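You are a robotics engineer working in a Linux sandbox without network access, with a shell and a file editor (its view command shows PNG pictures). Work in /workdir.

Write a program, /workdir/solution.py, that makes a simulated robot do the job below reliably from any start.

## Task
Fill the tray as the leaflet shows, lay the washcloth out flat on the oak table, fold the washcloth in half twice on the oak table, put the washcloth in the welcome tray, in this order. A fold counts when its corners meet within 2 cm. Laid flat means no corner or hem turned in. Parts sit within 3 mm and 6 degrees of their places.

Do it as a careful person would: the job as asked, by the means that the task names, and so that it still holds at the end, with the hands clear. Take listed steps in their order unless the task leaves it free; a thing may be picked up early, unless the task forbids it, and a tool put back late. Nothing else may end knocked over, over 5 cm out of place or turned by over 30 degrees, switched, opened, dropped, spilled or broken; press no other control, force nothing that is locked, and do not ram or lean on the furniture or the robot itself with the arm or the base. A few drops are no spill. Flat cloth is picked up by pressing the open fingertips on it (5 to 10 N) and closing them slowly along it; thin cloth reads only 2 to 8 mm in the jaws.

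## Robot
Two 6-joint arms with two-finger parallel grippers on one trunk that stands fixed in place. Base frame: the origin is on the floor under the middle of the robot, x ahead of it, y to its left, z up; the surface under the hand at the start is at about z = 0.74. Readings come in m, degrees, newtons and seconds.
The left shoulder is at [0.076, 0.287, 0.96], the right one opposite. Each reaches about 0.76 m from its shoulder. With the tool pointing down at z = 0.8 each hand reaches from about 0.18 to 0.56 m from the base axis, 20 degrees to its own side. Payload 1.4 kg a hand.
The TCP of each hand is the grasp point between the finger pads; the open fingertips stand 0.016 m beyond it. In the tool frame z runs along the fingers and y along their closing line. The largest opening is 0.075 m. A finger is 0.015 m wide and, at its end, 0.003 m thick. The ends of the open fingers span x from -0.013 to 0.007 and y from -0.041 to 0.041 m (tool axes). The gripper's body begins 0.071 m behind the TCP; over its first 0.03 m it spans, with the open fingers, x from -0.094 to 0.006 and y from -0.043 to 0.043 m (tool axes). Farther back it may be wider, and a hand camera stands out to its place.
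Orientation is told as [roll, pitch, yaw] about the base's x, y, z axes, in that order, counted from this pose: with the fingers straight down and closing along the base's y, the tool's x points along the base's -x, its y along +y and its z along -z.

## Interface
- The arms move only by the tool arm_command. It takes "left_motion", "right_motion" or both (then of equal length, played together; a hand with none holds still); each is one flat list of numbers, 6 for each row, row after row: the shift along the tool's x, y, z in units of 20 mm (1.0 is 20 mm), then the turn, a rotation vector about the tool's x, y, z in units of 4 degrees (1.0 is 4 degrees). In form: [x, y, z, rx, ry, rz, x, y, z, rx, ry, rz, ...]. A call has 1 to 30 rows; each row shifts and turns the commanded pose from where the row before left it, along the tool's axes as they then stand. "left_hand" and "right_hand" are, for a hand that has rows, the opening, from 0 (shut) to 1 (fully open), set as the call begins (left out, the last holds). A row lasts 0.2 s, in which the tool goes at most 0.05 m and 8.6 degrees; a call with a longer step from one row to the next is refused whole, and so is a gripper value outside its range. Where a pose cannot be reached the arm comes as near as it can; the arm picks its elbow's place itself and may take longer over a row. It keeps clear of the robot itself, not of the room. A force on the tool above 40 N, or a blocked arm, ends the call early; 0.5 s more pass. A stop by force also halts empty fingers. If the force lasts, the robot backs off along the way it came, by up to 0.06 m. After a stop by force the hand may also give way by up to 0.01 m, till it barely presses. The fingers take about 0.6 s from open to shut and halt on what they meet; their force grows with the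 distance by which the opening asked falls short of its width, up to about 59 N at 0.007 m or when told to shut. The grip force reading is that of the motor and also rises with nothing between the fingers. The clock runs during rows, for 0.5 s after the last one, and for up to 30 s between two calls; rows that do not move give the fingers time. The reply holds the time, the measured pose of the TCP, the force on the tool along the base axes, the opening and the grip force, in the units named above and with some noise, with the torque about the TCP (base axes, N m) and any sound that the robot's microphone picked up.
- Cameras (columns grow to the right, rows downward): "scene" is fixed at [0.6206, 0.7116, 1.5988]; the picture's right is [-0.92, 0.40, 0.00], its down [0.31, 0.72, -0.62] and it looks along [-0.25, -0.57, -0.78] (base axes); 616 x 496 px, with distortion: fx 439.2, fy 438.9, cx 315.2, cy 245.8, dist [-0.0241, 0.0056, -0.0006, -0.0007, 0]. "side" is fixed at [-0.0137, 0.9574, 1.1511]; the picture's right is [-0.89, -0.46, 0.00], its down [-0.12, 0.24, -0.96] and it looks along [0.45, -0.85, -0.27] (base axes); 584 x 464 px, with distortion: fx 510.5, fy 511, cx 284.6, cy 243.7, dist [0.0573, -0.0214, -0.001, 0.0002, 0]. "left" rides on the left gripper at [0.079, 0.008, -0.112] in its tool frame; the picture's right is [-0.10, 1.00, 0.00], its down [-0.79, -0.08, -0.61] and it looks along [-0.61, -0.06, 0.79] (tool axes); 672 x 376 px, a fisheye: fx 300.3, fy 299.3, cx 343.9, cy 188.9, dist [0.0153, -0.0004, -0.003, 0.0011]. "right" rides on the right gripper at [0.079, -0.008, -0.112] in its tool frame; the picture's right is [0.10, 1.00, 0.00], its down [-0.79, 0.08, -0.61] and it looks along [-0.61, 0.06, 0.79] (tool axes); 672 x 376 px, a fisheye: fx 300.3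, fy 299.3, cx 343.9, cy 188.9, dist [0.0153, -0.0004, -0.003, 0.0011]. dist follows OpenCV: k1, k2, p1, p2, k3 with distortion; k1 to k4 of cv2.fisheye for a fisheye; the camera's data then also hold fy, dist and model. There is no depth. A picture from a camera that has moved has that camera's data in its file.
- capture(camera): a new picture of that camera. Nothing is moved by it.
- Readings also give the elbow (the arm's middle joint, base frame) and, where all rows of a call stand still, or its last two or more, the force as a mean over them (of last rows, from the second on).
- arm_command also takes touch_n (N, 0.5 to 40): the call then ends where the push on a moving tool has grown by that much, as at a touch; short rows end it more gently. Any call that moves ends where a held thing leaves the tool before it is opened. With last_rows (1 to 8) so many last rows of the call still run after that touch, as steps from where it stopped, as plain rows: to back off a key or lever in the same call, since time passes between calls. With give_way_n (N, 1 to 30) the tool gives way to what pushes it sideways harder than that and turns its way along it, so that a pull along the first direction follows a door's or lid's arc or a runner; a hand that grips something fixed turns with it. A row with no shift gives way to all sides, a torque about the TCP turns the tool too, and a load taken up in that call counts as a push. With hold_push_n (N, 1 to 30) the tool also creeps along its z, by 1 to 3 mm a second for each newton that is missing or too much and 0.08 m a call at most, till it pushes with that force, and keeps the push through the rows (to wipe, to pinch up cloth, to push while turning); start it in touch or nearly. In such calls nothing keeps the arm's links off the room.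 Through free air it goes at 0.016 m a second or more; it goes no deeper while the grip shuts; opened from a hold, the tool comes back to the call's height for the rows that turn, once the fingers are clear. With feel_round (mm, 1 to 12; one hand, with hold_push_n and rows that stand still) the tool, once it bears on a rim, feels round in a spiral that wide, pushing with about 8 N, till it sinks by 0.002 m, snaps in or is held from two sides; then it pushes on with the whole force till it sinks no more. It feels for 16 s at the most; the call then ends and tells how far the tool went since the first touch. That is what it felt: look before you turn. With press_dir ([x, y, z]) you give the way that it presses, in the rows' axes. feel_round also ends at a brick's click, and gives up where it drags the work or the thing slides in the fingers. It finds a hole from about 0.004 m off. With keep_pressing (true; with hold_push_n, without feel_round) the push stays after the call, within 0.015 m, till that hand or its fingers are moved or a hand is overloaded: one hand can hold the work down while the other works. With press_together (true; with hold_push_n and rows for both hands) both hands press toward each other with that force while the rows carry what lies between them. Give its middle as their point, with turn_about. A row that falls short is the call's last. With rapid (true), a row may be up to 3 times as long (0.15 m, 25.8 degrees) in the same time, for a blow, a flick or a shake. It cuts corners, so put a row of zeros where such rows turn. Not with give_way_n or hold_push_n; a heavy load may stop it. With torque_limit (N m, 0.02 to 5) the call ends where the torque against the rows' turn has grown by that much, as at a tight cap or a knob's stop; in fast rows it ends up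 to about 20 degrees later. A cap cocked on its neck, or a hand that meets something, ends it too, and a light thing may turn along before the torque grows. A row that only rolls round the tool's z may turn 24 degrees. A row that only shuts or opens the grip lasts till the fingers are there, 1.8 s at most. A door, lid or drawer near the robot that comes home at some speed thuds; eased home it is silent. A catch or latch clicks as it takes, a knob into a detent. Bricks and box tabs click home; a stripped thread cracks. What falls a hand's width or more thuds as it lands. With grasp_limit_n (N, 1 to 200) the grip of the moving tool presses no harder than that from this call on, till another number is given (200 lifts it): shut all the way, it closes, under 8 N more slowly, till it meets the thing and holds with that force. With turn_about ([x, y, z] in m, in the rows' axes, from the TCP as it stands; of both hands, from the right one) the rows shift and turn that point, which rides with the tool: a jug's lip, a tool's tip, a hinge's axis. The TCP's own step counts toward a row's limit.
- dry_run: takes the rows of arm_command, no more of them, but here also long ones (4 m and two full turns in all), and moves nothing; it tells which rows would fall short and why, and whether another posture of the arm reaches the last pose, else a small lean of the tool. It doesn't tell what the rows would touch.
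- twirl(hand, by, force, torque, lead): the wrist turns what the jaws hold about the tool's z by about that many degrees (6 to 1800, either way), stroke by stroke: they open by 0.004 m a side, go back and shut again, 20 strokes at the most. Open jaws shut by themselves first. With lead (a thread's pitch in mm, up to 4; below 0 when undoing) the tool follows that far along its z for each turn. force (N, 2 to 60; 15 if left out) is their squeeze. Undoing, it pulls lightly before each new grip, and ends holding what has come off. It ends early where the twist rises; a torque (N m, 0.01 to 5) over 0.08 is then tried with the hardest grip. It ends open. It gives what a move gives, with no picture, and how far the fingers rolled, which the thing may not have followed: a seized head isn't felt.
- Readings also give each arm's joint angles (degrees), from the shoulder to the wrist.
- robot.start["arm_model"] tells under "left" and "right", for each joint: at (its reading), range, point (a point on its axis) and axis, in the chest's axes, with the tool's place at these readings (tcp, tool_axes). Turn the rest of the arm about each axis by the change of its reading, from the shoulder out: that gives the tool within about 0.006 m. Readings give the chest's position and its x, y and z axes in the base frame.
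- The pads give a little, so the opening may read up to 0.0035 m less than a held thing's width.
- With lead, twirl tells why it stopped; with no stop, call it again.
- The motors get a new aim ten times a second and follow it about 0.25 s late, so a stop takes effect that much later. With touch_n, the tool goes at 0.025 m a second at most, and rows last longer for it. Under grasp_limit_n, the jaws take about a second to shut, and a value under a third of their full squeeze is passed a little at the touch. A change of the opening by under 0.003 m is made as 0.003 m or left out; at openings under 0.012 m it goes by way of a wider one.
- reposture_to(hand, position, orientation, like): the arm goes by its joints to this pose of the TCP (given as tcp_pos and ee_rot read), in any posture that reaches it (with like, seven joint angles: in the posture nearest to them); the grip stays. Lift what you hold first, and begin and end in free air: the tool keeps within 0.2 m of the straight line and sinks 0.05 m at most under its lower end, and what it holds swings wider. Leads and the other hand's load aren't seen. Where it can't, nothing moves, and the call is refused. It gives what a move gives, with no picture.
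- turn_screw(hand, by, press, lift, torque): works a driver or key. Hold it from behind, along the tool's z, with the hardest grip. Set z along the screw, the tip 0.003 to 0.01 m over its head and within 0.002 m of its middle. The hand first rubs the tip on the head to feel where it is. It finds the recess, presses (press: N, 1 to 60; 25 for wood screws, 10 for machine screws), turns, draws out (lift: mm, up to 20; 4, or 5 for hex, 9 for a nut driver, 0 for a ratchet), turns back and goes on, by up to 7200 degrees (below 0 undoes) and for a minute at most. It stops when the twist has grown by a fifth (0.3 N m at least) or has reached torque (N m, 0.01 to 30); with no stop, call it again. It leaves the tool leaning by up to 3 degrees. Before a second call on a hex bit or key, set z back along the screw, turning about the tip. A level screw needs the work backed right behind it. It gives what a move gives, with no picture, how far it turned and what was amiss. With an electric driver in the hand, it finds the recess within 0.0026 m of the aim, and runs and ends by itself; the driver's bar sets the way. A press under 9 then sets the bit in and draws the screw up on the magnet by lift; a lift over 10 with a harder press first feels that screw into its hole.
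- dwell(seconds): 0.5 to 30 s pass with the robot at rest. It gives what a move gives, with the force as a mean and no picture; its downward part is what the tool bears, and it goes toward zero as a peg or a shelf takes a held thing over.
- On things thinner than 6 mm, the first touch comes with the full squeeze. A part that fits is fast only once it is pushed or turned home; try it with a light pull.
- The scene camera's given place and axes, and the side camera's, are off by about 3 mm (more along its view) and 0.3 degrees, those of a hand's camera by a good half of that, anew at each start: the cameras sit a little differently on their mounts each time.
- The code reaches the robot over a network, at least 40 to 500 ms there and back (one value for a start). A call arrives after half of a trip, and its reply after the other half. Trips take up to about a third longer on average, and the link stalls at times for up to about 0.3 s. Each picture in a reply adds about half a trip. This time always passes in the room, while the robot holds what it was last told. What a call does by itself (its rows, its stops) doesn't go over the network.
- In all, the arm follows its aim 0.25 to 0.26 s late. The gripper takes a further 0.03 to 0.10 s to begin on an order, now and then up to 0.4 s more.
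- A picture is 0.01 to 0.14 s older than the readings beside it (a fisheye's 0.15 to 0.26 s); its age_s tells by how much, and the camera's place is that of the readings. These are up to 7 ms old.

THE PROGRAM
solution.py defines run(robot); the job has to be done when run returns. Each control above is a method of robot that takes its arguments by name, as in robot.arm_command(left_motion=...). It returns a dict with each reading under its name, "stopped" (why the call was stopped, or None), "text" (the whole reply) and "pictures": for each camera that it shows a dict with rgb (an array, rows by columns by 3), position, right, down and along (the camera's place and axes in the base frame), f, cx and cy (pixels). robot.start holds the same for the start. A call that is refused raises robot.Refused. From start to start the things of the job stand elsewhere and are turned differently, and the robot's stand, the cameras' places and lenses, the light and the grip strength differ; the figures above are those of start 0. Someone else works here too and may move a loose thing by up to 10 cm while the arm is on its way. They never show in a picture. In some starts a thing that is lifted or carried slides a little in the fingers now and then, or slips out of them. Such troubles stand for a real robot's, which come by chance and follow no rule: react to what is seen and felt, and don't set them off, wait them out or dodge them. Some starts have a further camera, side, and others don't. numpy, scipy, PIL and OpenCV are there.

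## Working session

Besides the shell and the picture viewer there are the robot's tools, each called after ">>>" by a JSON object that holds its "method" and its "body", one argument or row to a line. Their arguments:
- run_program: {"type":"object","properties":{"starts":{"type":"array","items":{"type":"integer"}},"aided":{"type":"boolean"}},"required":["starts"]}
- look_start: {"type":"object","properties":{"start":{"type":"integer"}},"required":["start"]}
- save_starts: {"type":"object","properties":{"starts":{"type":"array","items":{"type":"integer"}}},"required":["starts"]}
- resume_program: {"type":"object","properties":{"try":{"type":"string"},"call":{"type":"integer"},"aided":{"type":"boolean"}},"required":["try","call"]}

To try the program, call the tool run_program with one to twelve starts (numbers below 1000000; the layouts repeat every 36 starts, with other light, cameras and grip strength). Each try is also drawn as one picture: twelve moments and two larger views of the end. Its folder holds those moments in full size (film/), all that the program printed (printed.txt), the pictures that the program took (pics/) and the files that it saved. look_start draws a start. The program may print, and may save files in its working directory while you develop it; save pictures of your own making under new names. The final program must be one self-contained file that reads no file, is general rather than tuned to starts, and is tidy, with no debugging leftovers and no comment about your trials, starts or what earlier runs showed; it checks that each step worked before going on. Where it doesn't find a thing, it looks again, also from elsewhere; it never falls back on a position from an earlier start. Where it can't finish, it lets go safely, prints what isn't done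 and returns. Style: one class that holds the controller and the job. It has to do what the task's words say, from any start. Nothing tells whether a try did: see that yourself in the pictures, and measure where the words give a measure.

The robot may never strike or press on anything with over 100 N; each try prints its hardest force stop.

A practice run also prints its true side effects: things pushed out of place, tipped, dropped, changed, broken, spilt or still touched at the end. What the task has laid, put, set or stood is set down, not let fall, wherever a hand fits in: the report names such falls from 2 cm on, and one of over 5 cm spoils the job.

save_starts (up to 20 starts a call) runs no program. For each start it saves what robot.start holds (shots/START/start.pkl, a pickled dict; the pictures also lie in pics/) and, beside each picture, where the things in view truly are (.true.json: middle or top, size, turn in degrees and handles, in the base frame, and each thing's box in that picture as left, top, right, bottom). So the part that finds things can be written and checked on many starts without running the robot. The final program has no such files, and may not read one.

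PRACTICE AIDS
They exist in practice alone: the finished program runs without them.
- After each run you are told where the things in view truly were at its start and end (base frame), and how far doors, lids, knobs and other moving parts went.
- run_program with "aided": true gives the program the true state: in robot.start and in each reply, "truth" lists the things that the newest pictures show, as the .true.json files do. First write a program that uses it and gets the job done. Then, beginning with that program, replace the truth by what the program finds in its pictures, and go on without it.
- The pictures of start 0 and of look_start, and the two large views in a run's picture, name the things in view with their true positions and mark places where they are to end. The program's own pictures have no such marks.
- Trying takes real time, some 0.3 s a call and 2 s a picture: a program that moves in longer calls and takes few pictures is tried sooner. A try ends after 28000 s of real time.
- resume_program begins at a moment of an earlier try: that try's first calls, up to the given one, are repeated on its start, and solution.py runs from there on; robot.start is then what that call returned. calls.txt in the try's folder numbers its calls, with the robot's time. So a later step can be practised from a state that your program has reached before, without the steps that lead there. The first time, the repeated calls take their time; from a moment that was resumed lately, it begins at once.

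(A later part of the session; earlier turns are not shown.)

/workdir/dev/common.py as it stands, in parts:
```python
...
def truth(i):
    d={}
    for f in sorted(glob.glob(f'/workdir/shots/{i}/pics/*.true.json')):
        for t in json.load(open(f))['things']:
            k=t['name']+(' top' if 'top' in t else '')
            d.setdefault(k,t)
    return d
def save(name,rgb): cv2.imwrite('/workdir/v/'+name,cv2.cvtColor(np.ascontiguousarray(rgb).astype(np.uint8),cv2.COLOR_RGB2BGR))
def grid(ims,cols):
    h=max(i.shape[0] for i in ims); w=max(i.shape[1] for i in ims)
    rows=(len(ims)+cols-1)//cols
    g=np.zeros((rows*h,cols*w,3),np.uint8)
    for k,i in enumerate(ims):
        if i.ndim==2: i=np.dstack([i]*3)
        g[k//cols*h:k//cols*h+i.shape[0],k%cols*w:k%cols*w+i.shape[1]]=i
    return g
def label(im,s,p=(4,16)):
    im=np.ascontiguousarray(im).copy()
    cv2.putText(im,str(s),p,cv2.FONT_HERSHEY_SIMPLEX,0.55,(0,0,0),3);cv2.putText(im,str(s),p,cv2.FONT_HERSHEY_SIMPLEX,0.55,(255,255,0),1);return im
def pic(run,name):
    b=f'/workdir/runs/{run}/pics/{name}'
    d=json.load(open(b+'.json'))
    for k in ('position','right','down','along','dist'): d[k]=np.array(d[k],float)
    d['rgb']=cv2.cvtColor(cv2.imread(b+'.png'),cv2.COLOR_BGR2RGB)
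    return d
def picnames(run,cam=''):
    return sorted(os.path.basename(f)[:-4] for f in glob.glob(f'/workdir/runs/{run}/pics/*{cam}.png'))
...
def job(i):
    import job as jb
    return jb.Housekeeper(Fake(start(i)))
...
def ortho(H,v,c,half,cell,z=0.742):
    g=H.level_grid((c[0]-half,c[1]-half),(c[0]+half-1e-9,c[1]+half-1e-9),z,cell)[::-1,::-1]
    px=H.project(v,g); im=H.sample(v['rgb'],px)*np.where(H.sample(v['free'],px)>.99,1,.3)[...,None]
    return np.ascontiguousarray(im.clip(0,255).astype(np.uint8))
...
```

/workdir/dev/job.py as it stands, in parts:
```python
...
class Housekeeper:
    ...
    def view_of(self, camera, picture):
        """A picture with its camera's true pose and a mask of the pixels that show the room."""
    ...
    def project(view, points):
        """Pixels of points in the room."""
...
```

View /workdir/v/p571b.png

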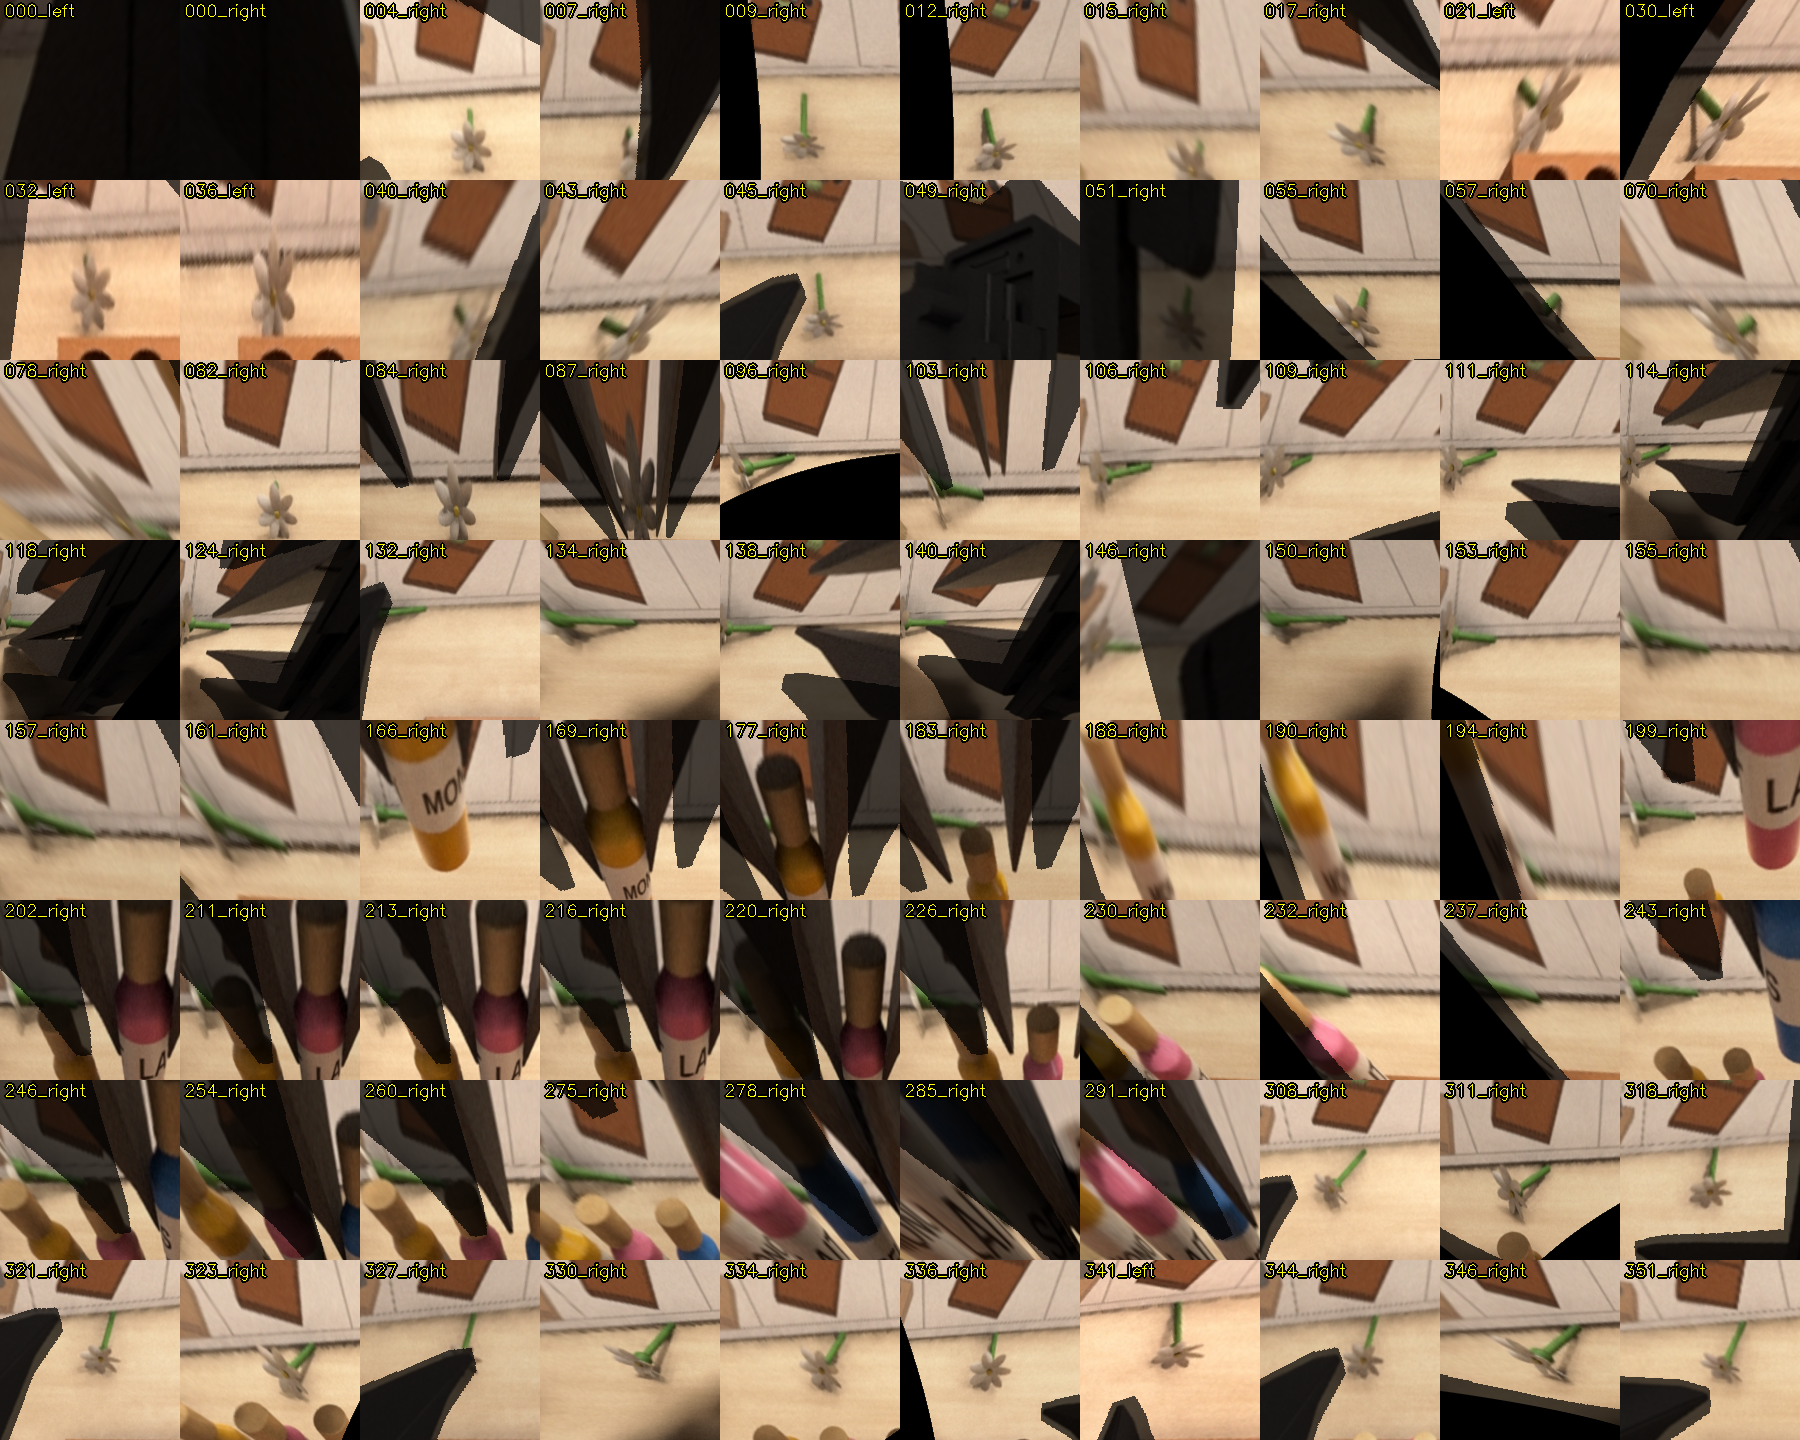

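```bash
cd /workdir/dev; python3 - <<'E'
from common import *
import job as jb
run='078_start575'
ns=sorted(picnames(run),key=lambda n:int(n.split('_')[0]))
H=job(35)
ims=[]
for n in ns:
    p=pic(run,n); p.setdefault('model','pinhole')
    cam=n.split('_')[1]
    if cam in('scene','side'): continue
    v=H.view_of(cam,p)
    c=np.array([0.72,0.07,.75])
    px=H.project(v,c)
    if not(60<px[0]<610 and 10<px[1]<250): continue
    if np.dot(c-p['position'],p['along'])<0.05 or np.linalg.norm(c-p['position'])>0.42: continue
    im=ortho(H,v,c,0.1,0.001,0.748)
    ims.append(label(im,n))
print(len(ims))
save('p575b.png',grid(ims[:45],9))
E
ls ../runs | grep -E "start(35|71|107|395|431|467)$"; cat src/d_plan.py | sed -n 1,140p
```

```text
80
042_start35
043_start35
045_start35
048_start35

    # ------------------------------------------------------------------ keeping clear

    def body(self, hand, q, width):
        """Centres and radii of balls that cover the hand and the arm at these joint readings."""
        place, axes = self.true_pose(hand, q)
        elbow, end = self.chain(hand, q)[2][1:3]
        finger = FINGER + [0, width / 2, 0]
        local = np.concatenate([finger, finger * [1, -1, 1], BALLS[:, :3]])
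        points = place[..., None, :] + local @ np.swapaxes(axes, -1, -2)
        links = np.stack([elbow + share * (end - elbow) for share in (0, 0.25, 0.5, 0.75, 1)], -2)
        return np.concatenate([points, links], -2), np.r_[np.zeros(2 * len(finger)), BALLS[:, 3], np.full(5, 0.045)]

    def ground(self, points):
        """Distance from points to the table and the tray."""
        height = points[..., 2] - TABLE
        if self.tray is None:
            return height
        local = self.tray_local(points)
        solid = np.maximum((abs(local[..., :2]) - TRAY_HALF).max(-1), height - TRAY_TOP)
        bay = np.maximum((abs(local[..., :2] - (BAY[0], 0)) - BAY[1:]).max(-1), BAY_FLOOR - height)
        return np.minimum(height, np.maximum(solid, -bay))

    def gap(self, points, skip=()):
        """Distance from points to the things that are known to stand on the table."""
        gaps = np.ones(points.shape[:-1])
        for name, thing in self.things.items():
            for x, y, radius, top in thing["posts"] * (name not in skip):
                gaps = np.minimum(gaps, np.maximum(np.hypot(points[..., 0] - x, points[..., 1] - y) - radius, points[..., 2] - top))
        return gaps

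    def trunk(self, hand, q, points, other):
        """Distance from the points of an arm's body to the robot's plate and pole and to both upper arms, the other in this posture."""
        x, y, z = np.moveaxis(points, -1, 0)
        beyond = np.stack([x, abs(y), z], -1) - PLATE
        gaps = np.minimum(size(np.clip(beyond, 0, None)) + np.minimum(beyond.max(-1), 0), np.hypot(x, y) - 0.01)
        own = self.upper_arm(hand, q, points)
        own[..., -5:] = 1
        return np.minimum(np.minimum(gaps, own), self.upper_arm(OTHER[hand], other, points) - 0.035)

    def upper_arm(self, hand, q, points):
        """Distance from points to an arm's base and upper arm."""
        shoulder, elbow = (joint[..., None, :] for joint in self.chain(hand, q)[2][:2])
        along = np.clip(((points - shoulder) * unit(elbow - shoulder)).sum(-1, keepdims=True), 0, self.arm[hand]["upper"])
        base = self.arm[hand]["base"]
        return np.minimum(size(points - shoulder - along * unit(elbow - shoulder)) - 0.035,
                          np.maximum(size(points[..., :2] - base[:2]) - 0.06, points[..., 2] - base[2] - 0.02))

    def room(self, hand, q, width=None, skip=(), low=False):
        """Free distance round an arm at these joint readings; below zero where it touches or cannot go.

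        Unless low, it has to keep above everything that may stand on the table.
        """
        points, radii = self.body(hand, q, self.width(hand) if width is None else width)
        if low:
            ground = self.ground(points)
            gaps = np.where((radii == 0) & (ground > 0), 1, ground)
        else:
            gaps = points[..., 2] - TABLE - CLUTTER
        gaps = np.minimum(gaps, self.gap(points, skip))
        gaps = np.minimum(gaps, self.backdrop + 0.25 * (points[..., 2] - TABLE) - points[..., 0])
        other = OTHER[hand]
        posture = self.rest(other) if "arm" in skip else self.joints(other)
        room = (np.minimum(gaps, self.trunk(hand, q, points, posture) - GUARD) - radii).min(-1)
        if "arm" not in skip:
            room = np.minimum(room, self.apart((points, radii), self.body(other, posture, self.width(other))) - 0.05)
        for shunned in self.shunned[hand]:
            room = np.minimum(room, np.where(abs(q - shunned)[..., :5].max(-1) < 0.1, -0.001, 1))
        return np.minimum(room, (self.slack(hand, q) - 1.5) / 100)

    @staticmethod
    def apart(one, other):
        """Least distance between two bodies."""
        coarse = np.r_[1, 9, 16, 24, 30, 32, 36, 38:49]
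        spans = size(one[0][..., coarse, None, :] - other[0][..., None, coarse, :])
        return (spans - one[1][coarse, None] - other[1][coarse]).min((-1, -2))

    def route(self, hand, goal, step=0.04, below=0.0, skip=()):
        """A free joint track to a posture, arching over what is in the way; None if there is none."""
        start = self.solve(hand, *self.aim[hand])
        share = np.linspace(0, 1, 41)[:, None]
        arch = np.sin(np.pi * share) ** 0.7
        for rise, fold, swing in itertools.product((0, 0.12, 0.25, 0.4, 0.6), (0, -0.3, 0.3), (0, -0.4)):
            track = start + share * (goal - start) + arch * [swing, -rise, fold, 0, 0, 0]
            room = self.room(hand, track, skip=skip)
            place, axes = self.true_pose(hand, track)
            if below:
                room = np.minimum(room, place[:, 2] - below - TABLE - CLUTTER + 0.01)
            if room[-1] > -0.005 and room.min() >= min(0.02, room[0] - 0.002, room[-1] - 0.002):
                rows = np.r_[0, np.cumsum(self.strides(place, axes, step, min(7.5, 250 * step)) + 1e-6)]
                return self.resample(np.linspace(0, rows[-1], int(rows[-1]) + 2)[1:], rows, track)
        return None

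    def travel(self, hand, goal, grip=None, **options):
        """Take an arm to a posture through free air; the other one makes way unless it is at work."""
        self.anchor(hand)
        track = self.route(hand, goal, **options)
        if track is None and OTHER[hand] not in self.busy:
            self.park(OTHER[hand])
            track = self.route(hand, goal, **options)
        if track is None:
            raise RuntimeError(f"no free way for the {hand} arm")
        if self.play({hand: track}, None if grip is None else {hand: grip}):
            raise RuntimeError(f"the {hand} arm was stopped on its way")

    def rest(self, hand):
        """The posture in which an arm is out of the way."""
        side = self.arm[hand]["side"]
        return self.solve(hand, np.array([0.25, -0.5 * side, 1.02]), facing(-45 * side, -10))

    def park(self, hand):
        """Take an arm out of the way; the other one goes first if it bars the way and is free."""
        for arm in 4 * ([hand] + [OTHER[hand]] * (OTHER[hand] not in self.busy)):
            if np.allclose(self.joints(hand), self.rest(hand), atol=0.1):
                return
            self.anchor(arm)
            track = self.route(arm, self.rest(arm))
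            if track is None or self.play({arm: track}):
                self.step_aside(arm)
        raise RuntimeError(f"the {hand} arm cannot get out of the way")

    def step_aside(self, hand):
        """Take a hand a little up and away from the other one and from the ends of its reach."""
        place, tool = self.goal(hand)
        place = place + [0.015 * np.sign(0.4 - place[0]), -0.03 * self.arm[hand]["side"], 0.015]
        self.move(hand, place, self.eased(hand, place, tool), stray=0.06)

    # ------------------------------------------------------------------ choosing where to look from

    def vantage(self, hand, points, distance, slant, unlike, differ, count=2500):
        """A posture whose camera shows the points from about this far and this many degrees off the vertical.

        unlike holds earlier views to differ from, by a chord of directions. Returns its cost, the posture and the share of the points shown.
        """
        points = np.asarray(points, float).reshape(-1, 3)
        middle, dice = points.mean(0), self.dice
        offset, facing_axes = self.mount[hand]
        lens = dict(self.robot.start["pictures"][hand], place=np.zeros(3), axes=np.eye(3))
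        free = cv2.erode(np.pad(self.free_pixels(hand, JAW).astype(np.uint8), 1), np.ones((25, 25), np.uint8))[1:-1, 1:-1]
        pixels = dice.permutation(np.argwhere(free[::4, ::4]))[:count, ::-1] * 4.0
```

View /workdir/v/p575b.png

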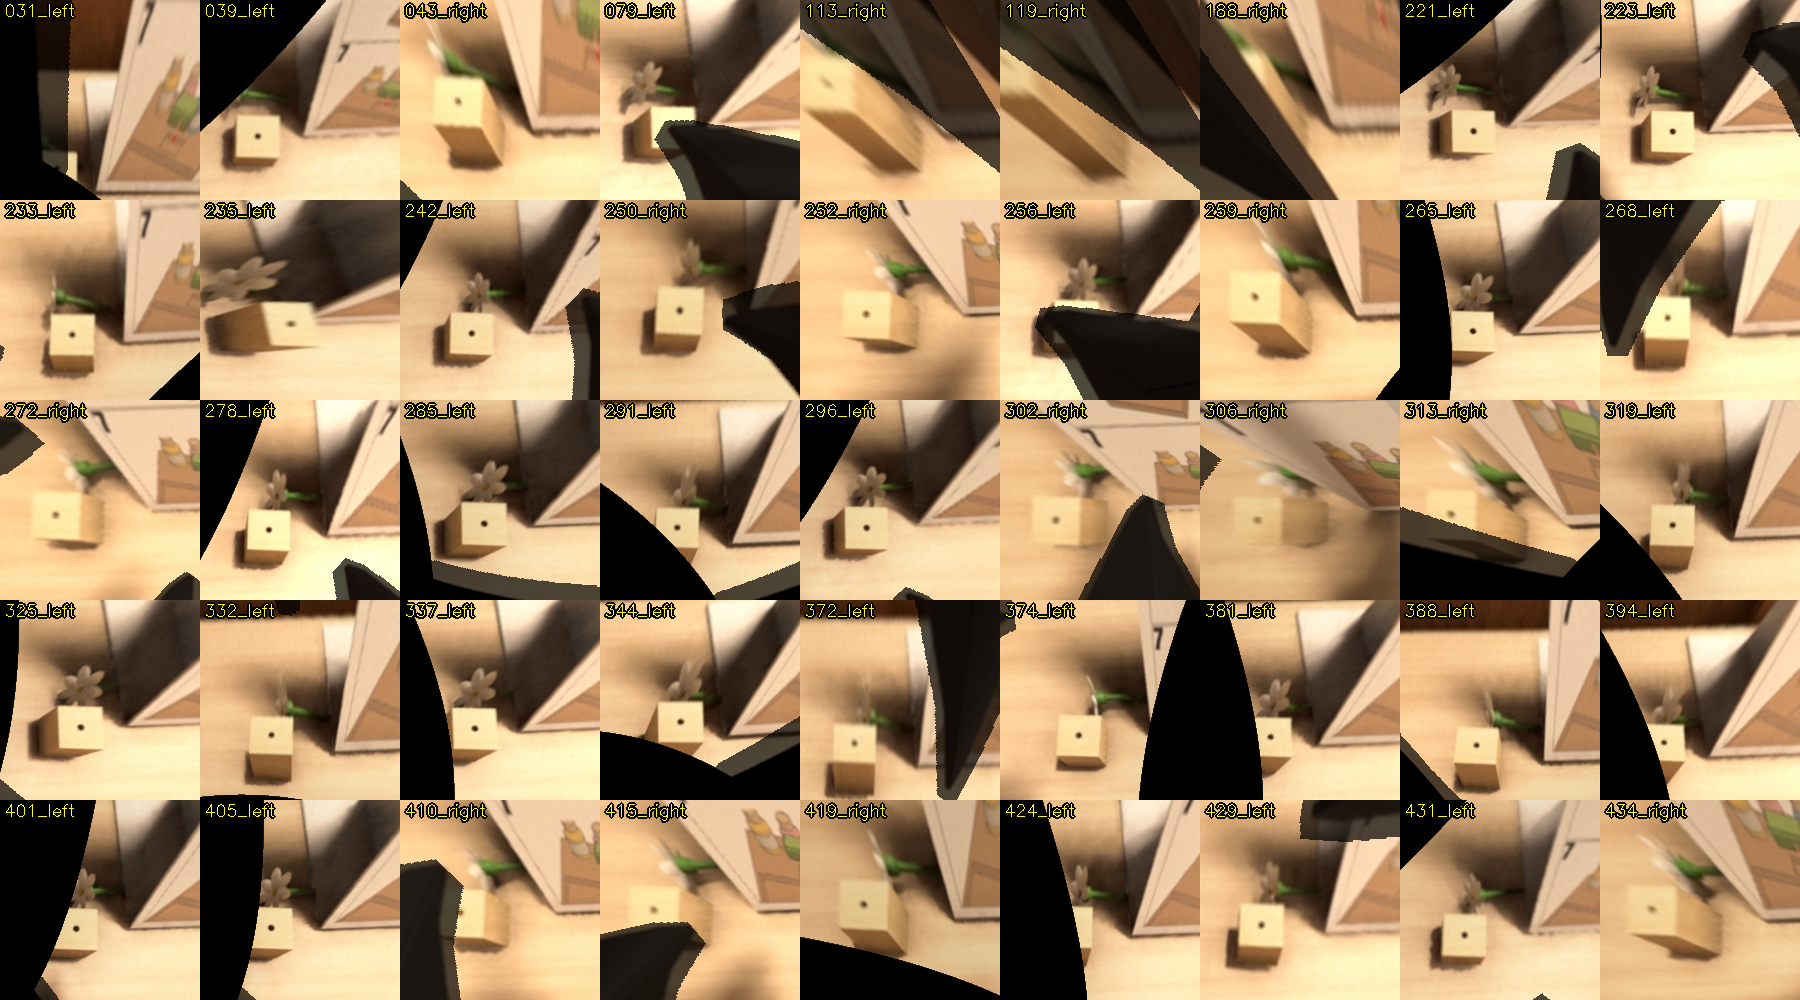

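```bash
cd /workdir/dev; grep -n "backdrop" src/*.py; sed -n 1,177p src/a_head.py; python3 - <<'E'
from common import *
T=truth(35)
for k,v in T.items(): print(k,{a:b for a,b in v.items() if a not in('name','box','own_corners')})
E
```

```text
src/a_head.py:165:        self.backdrop = 1.0
src/d_plan.py:61:        gaps = np.minimum(gaps, self.backdrop + 0.25 * (points[..., 2] - TABLE) - points[..., 0])
src/d_plan.py:207:        self.backdrop = self.tray[0] + 0.34
src/f_find.py:202:        score *= grid[..., 0] < self.backdrop
"""Fill the welcome tray as its leaflet shows, then flatten, fold and stow the washcloth."""
import contextlib
import itertools

import cv2
import numpy as np
from scipy import ndimage, optimize
from scipy.spatial.transform import Rotation

HANDS = ("left", "right")
OTHER = {"left": "right", "right": "left"}
JOINTS = [0, 1, 3, 4, 5, 6]          # the six real joints among the seven readings
STIFFNESS = np.array([80.0, 80, 80, 10, 10, 10])  # of the joints, N m per radian
RUN_UP = np.radians([1, 1.6, 1.8, -3.4, 1, 1])     # how far they all turn on the last stretch to an exact pose
UP = np.array([0.0, 0.0, 1.0])
TABLE = 0.74                         # height of the table top
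CLUTTER = 0.085                      # nothing loose on it stands higher
JAW = 0.075                          # largest opening
PLATE = (0.16, 0.433, 0.861)         # front, half width and top of the plate that carries the arms
TIP = 0.016                          # fingertips beyond the TCP
RELEASE = 0.004                      # how far each finger opens to let a part go
VASE_HEIGHT = 0.048
GLOSS = 0.002                        # by how much the vase's mirroring wall makes it seem farther in the jaws
CLOTH = 0.297                        # side of the washcloth
STEP = 0.002                         # fineness of its outlines
MARKED = 0.5                         # how much a mark stands out from its rim at the least, as a logarithm
MISHAPS = (RuntimeError, ValueError, LookupError, cv2.error)  # what ends a piece of work, but not the program
SURE, FAIR = 0.5, 0.3                # how well an outline has to match when found and when followed

# The tray, in its own frame: origin under its middle, x toward the row of holes.
TRAY_HALF = (0.150, 0.105)
TRAY_TOP = 0.022
BAY = (-0.047, 0.0965, 0.0987)       # x of the middle, half sizes
BAY_FLOOR = 0.006
RECESS = (0.0746, 0.0169, 0.0267)
HOLE_X, HOLE_R = 0.122, 0.0151
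HOLE_Y = (0.0700, 0.0231, -0.0238, -0.0701)

# What an arm's readings may be off by: joint zeros, give under gravity, play, base and hand offsets.
FLAW_MEAN = np.r_[np.zeros(6), 0.001, 0.0003, 0.012, 0.012, 0.002, 0.001, 0, 0, -0.005, 0, -0.014, np.zeros(6)]
FLAW_SPREAD = np.r_[0.015, 0.015, 0.015, 0.045, 0.035, 0.04, 0.0003, 0.0005, 0.006, 0.006, 0.002, 0.001,
                    0.012, 0.005, 0.004, 0.005, 0.007, 0.0015, 0.0015, 0.002, 0.003, 0.003, 0.003]

# The hand's shape in its tool frame: points on a finger (y from its pad) and balls (x, y, z, radius).
FINGER = np.array([[0, 0, 0.016], [0, 0.003, 0.016], [0.007, 0.004, 0.009], [-0.013, 0.003, 0.007], [0.008, 0, -0.005],
                   [0.008, 0.007, -0.02], [-0.012, 0.006, -0.01], [-0.033, 0.005, -0.02], [-0.033, 0, -0.02],
                   [0.009, 0.016, -0.043], [-0.02, 0.01, -0.04], [-0.05, 0.008, -0.043], [0.01, 0.026, -0.066],
                   [-0.04, 0.02, -0.066], [-0.088, 0.005, -0.06]])
BALLS = np.array([[x, y, -0.089, 0.02] for x in (-0.076, -0.044, -0.012) for y in (-0.025, 0, 0.025)]
                 + [[-0.044, 0, -0.13, 0.035], [-0.044, 0, -0.17, 0.042], [0.01, 0, -0.125, 0.012],
                    [0.045, 0, -0.125, 0.012], [0.09, 0, -0.122, 0.025]])
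GUARD = 0.004 + np.repeat([0, 0.027, 0.01, 0, -0.008], [30, 9, 2, 3, 5])  # what the robot keeps between these and its body


def turn(vector):
    """Rotation matrix (or matrices) of a rotation vector in radians."""
    return Rotation.from_rotvec(vector).as_matrix()


def twist(matrix):
    """Rotation vector of a rotation matrix."""
    return Rotation.from_matrix(matrix).as_rotvec()


def facing(yaw, pitch=0.0, roll=0.0):
    """Tool axes for angles in degrees; a pitch below zero points the fingers forward."""
    angles = np.stack(np.broadcast_arrays(roll, pitch, yaw), -1)
    return Rotation.from_euler("xyz", angles, degrees=True).as_matrix() * [-1, 1, -1]


def unit(vector):
    vector = np.asarray(vector, float)
    return vector / (np.linalg.norm(vector, axis=-1, keepdims=True) + 1e-12)


def size(vector):
    return np.linalg.norm(vector, axis=-1)


def heading(vector):
    """Direction of a vector in the table's plane, in degrees."""
    return np.degrees(np.arctan2(vector[1], vector[0]))


def toward(degrees):
    """Level unit vector of a heading."""
    angle = np.radians(degrees)
    return np.stack([np.cos(angle), np.sin(angle), 0 * angle], -1)


def wrap(degrees, period=360):
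    return (degrees + period / 2) % period - period / 2


def spot(xy, z):
    return np.array([xy[0], xy[1], z])


def ramp(value, low, high):
    return np.clip((value - low) / (high - low), 0, 1)


def enclosed(outline):
    """Area inside a level outline, above zero if it runs counterclockwise."""
    x, y = outline[:, 0], outline[:, 1]
    return (x @ np.roll(y, -1) - y @ np.roll(x, -1)) / 2


def shape(profile, balls, grip, square=False, crown=None, mark=None):
    """A mesh of stacked rings from rows (z, half length, half width, tinted up to the next row), all in mm.

    balls cover the part; grip is the height at which it is held; crown is the radius and the heights of an
    untinted head that may hide the rest; mark is the height and radius of a round spot on top, and the tint it lacks.
    """
    rows = np.concatenate([np.linspace(a, [*b[:3], a[3]], int(size(np.subtract(a, b)[:3]) / 6) + 1, endpoint=False)
                           for a, b in zip(profile, profile[1:])] + [profile[-1:]])
    circle = toward(np.arange(32) * 11.25)
    ring = np.clip(circle * 2 ** 0.5, -1, 1) if square else circle
    mesh = ring * rows[:, None, [1, 2, 0]] + rows[:, :1, None] * UP
    head = None if crown is None else np.concatenate([circle * crown[0] + z * UP for z in crown[1:]]) / 1000
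    return dict(mesh=mesh / 1000, tinted=rows[:-1, 3] > 0, balls=np.array(balls) / 1000, grip=grip / 1000,
                crown=head, square=square, mark=mark and (mark[0] / 1000, mark[1] / 1000, mark[2]))


FLASK = shape([(0, 0, 0, 1), (0, 14.5, 14.5, 1), (0.6, 15, 15, 1), (22.4, 15, 15, 0), (47, 15, 15, 1), (56, 15, 15, 1),
               (61, 12.8, 12.8, 1), (64, 9.5, 9.5, 0)],
              [(0, 0, 12, 15), (0, 0, 30, 15), (0, 0, 48, 15), (0, 0, 69, 10)], 48, crown=(9.5, 64, 78))
VASE = shape([(0, 0, 0, 1), (0, 12.5, 12.5, 1), (2.5, 15, 15, 1), (48, 15, 15, 1), (48, 0, 0, 1)],
             [(0, 0, 12, 15), (0, 0, 34, 15)], 37, mark=(48, 4.8, 2))
FLOWER = shape([(0, 0, 0, 1), (0, 2.5, 2.5, 1), (51, 2.5, 2.5, 1), (54, 5.5, 5.5, 1), (62, 5.5, 5.5, 0)],
               [(0, 0, 5, 4), (0, 0, 20, 4), (0, 0, 35, 4), (0, 0, 60, 20)], 64, crown=(18, 62, 66), mark=(64.5, 3.1, 1))
SOAP = shape([(0, 0, 0, 1), (0, 23.5, 13.5, 1), (2.5, 25.7, 15.7, 1), (21.5, 25.7, 15.7, 1), (24, 23.5, 13.5, 1), (24, 0, 0, 1)],
             [(-11, 0, 8, 18), (11, 0, 8, 18)], 17, square=True)
BLOCK = shape([(0, 0, 0, 1), (0, 22, 22, 1), (28, 22, 22, 1), (28, 0, 0, 1)],
              [(x, y, 14, 14) for x in (-10, 10) for y in (-10, 10)], 20, square=True, mark=(28, 3, 2))

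# Each part with the mix of redness, blueness and brightness that sets it off, and its seat in the tray.
PARTS = {
    "yellow flask": dict(FLASK, mix=(-0.5, -1, 0), seat=(HOLE_X, HOLE_Y[0], BAY_FLOOR), rim=TRAY_TOP),
    "pink flask": dict(FLASK, mix=(1, 1, 0), seat=(HOLE_X, HOLE_Y[1], BAY_FLOOR), rim=TRAY_TOP),
    "blue flask": dict(FLASK, mix=(-1, 0.6, -0.2), seat=(HOLE_X, HOLE_Y[2], BAY_FLOOR), rim=TRAY_TOP),
    "vase": dict(VASE, mix=(-0.8, 0, -0.6), seat=(HOLE_X, HOLE_Y[3], BAY_FLOOR), rim=TRAY_TOP),
    "flower": dict(FLOWER, mix=(-1, -0.4, 0), seat=(HOLE_X, HOLE_Y[3], BAY_FLOOR + 0.012), rim=BAY_FLOOR + VASE_HEIGHT),
    "soap": dict(SOAP, mix=(-1.5, -1, 0), seat=(RECESS[0], 0, 0.012), rim=TRAY_TOP),
    "block": dict(BLOCK, mix=None),
}
ORDER = [name for name, part in PARTS.items() if "seat" in part]


class Housekeeper:
    """Controller of the two arms, their sight, and the job."""

    def __init__(self, robot):
        self.robot = robot
        self.now = robot.start
        self.arm = {h: self.read_arm(h) for h in HANDS}
        self.flaw = {h: FLAW_MEAN.copy() for h in HANDS}
        self.aim = {h: self.reading(h) for h in HANDS}
        self.mount = {h: self.read_mount(h) for h in HANDS}
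        self.dice = np.random.default_rng(0)
        self.last_moved = None
        self.busy = set()
        self.adrift = set()
        self.shunned = {hand: [] for hand in HANDS}
        self.backdrop = 1.0
        self.tray = None
        self.sightings = []
        self.things = {}
        self.oak = {}
        self.seated = []
        self.load = None
        self.clues = []
        self.blind = []
        self.edge = self.home = None
        self.folded = False
        self.doubled = []
        self.patience = 12
monoi flask {'centre': [0.67, -0.33, 0.779], 'size': [0.03, 0.03, 0.078], 'yaw': -80.0, 'tilt': 0, 'foot_top_z': [0.74, 0.818]}
lotion flask {'centre': [0.334, -0.397, 0.779], 'size': [0.03, 0.03, 0.078], 'yaw': -18.0, 'tilt': 0, 'foot_top_z': [0.74, 0.818]}
bath salts flask {'centre': [0.446, -0.37, 0.779], 'size': [0.03, 0.03, 0.078], 'yaw': -168.0, 'tilt': 0, 'foot_top_z': [0.74, 0.818]}
guest soap {'centre': [0.646, -0.249, 0.752], 'size': [0.052, 0.032, 0.024], 'yaw': -56.0, 'tilt': 0, 'foot_top_z': [0.74, 0.764]}
bud vase {'centre': [0.516, -0.068, 0.764], 'size': [0.03, 0.03, 0.048], 'yaw': 166.0, 'tilt': 0, 'foot_top_z': [0.74, 0.788]}
tiare flower {'centre': [0.751, 0.08, 0.751], 'size': [0.042, 0.042, 0.067], 'yaw': -168.0, 'tilt': 75, 'foot_top_z': [0.714, 0.788]}
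washcloth {'centre': [0.414, 0.126, 0.757], 'corners': [[0.53, 0.006, 0.743], [0.427, 0.246, 0.762], [0.287, 0.107, 0.743], [0.416, -0.012, 0.752]], 'top_z': 0.789, 'lies_open': 0.38}
oak table top {'top': [0.575, 0.325, 0.74], 'size': [1.53, 0.68], 'yaw': -90.0}
welcome tray top {'top': [0.383, -0.225, 0.746], 'size': [0.196, 0.192], 'yaw': -90.0}
welcome tray {'centre': [0.43, -0.225, 0.751], 'size': [0.21, 0.3, 0.022], 'yaw': -90.0, 'tilt': 0, 'foot_top_z': [0.74, 0.762]}
```

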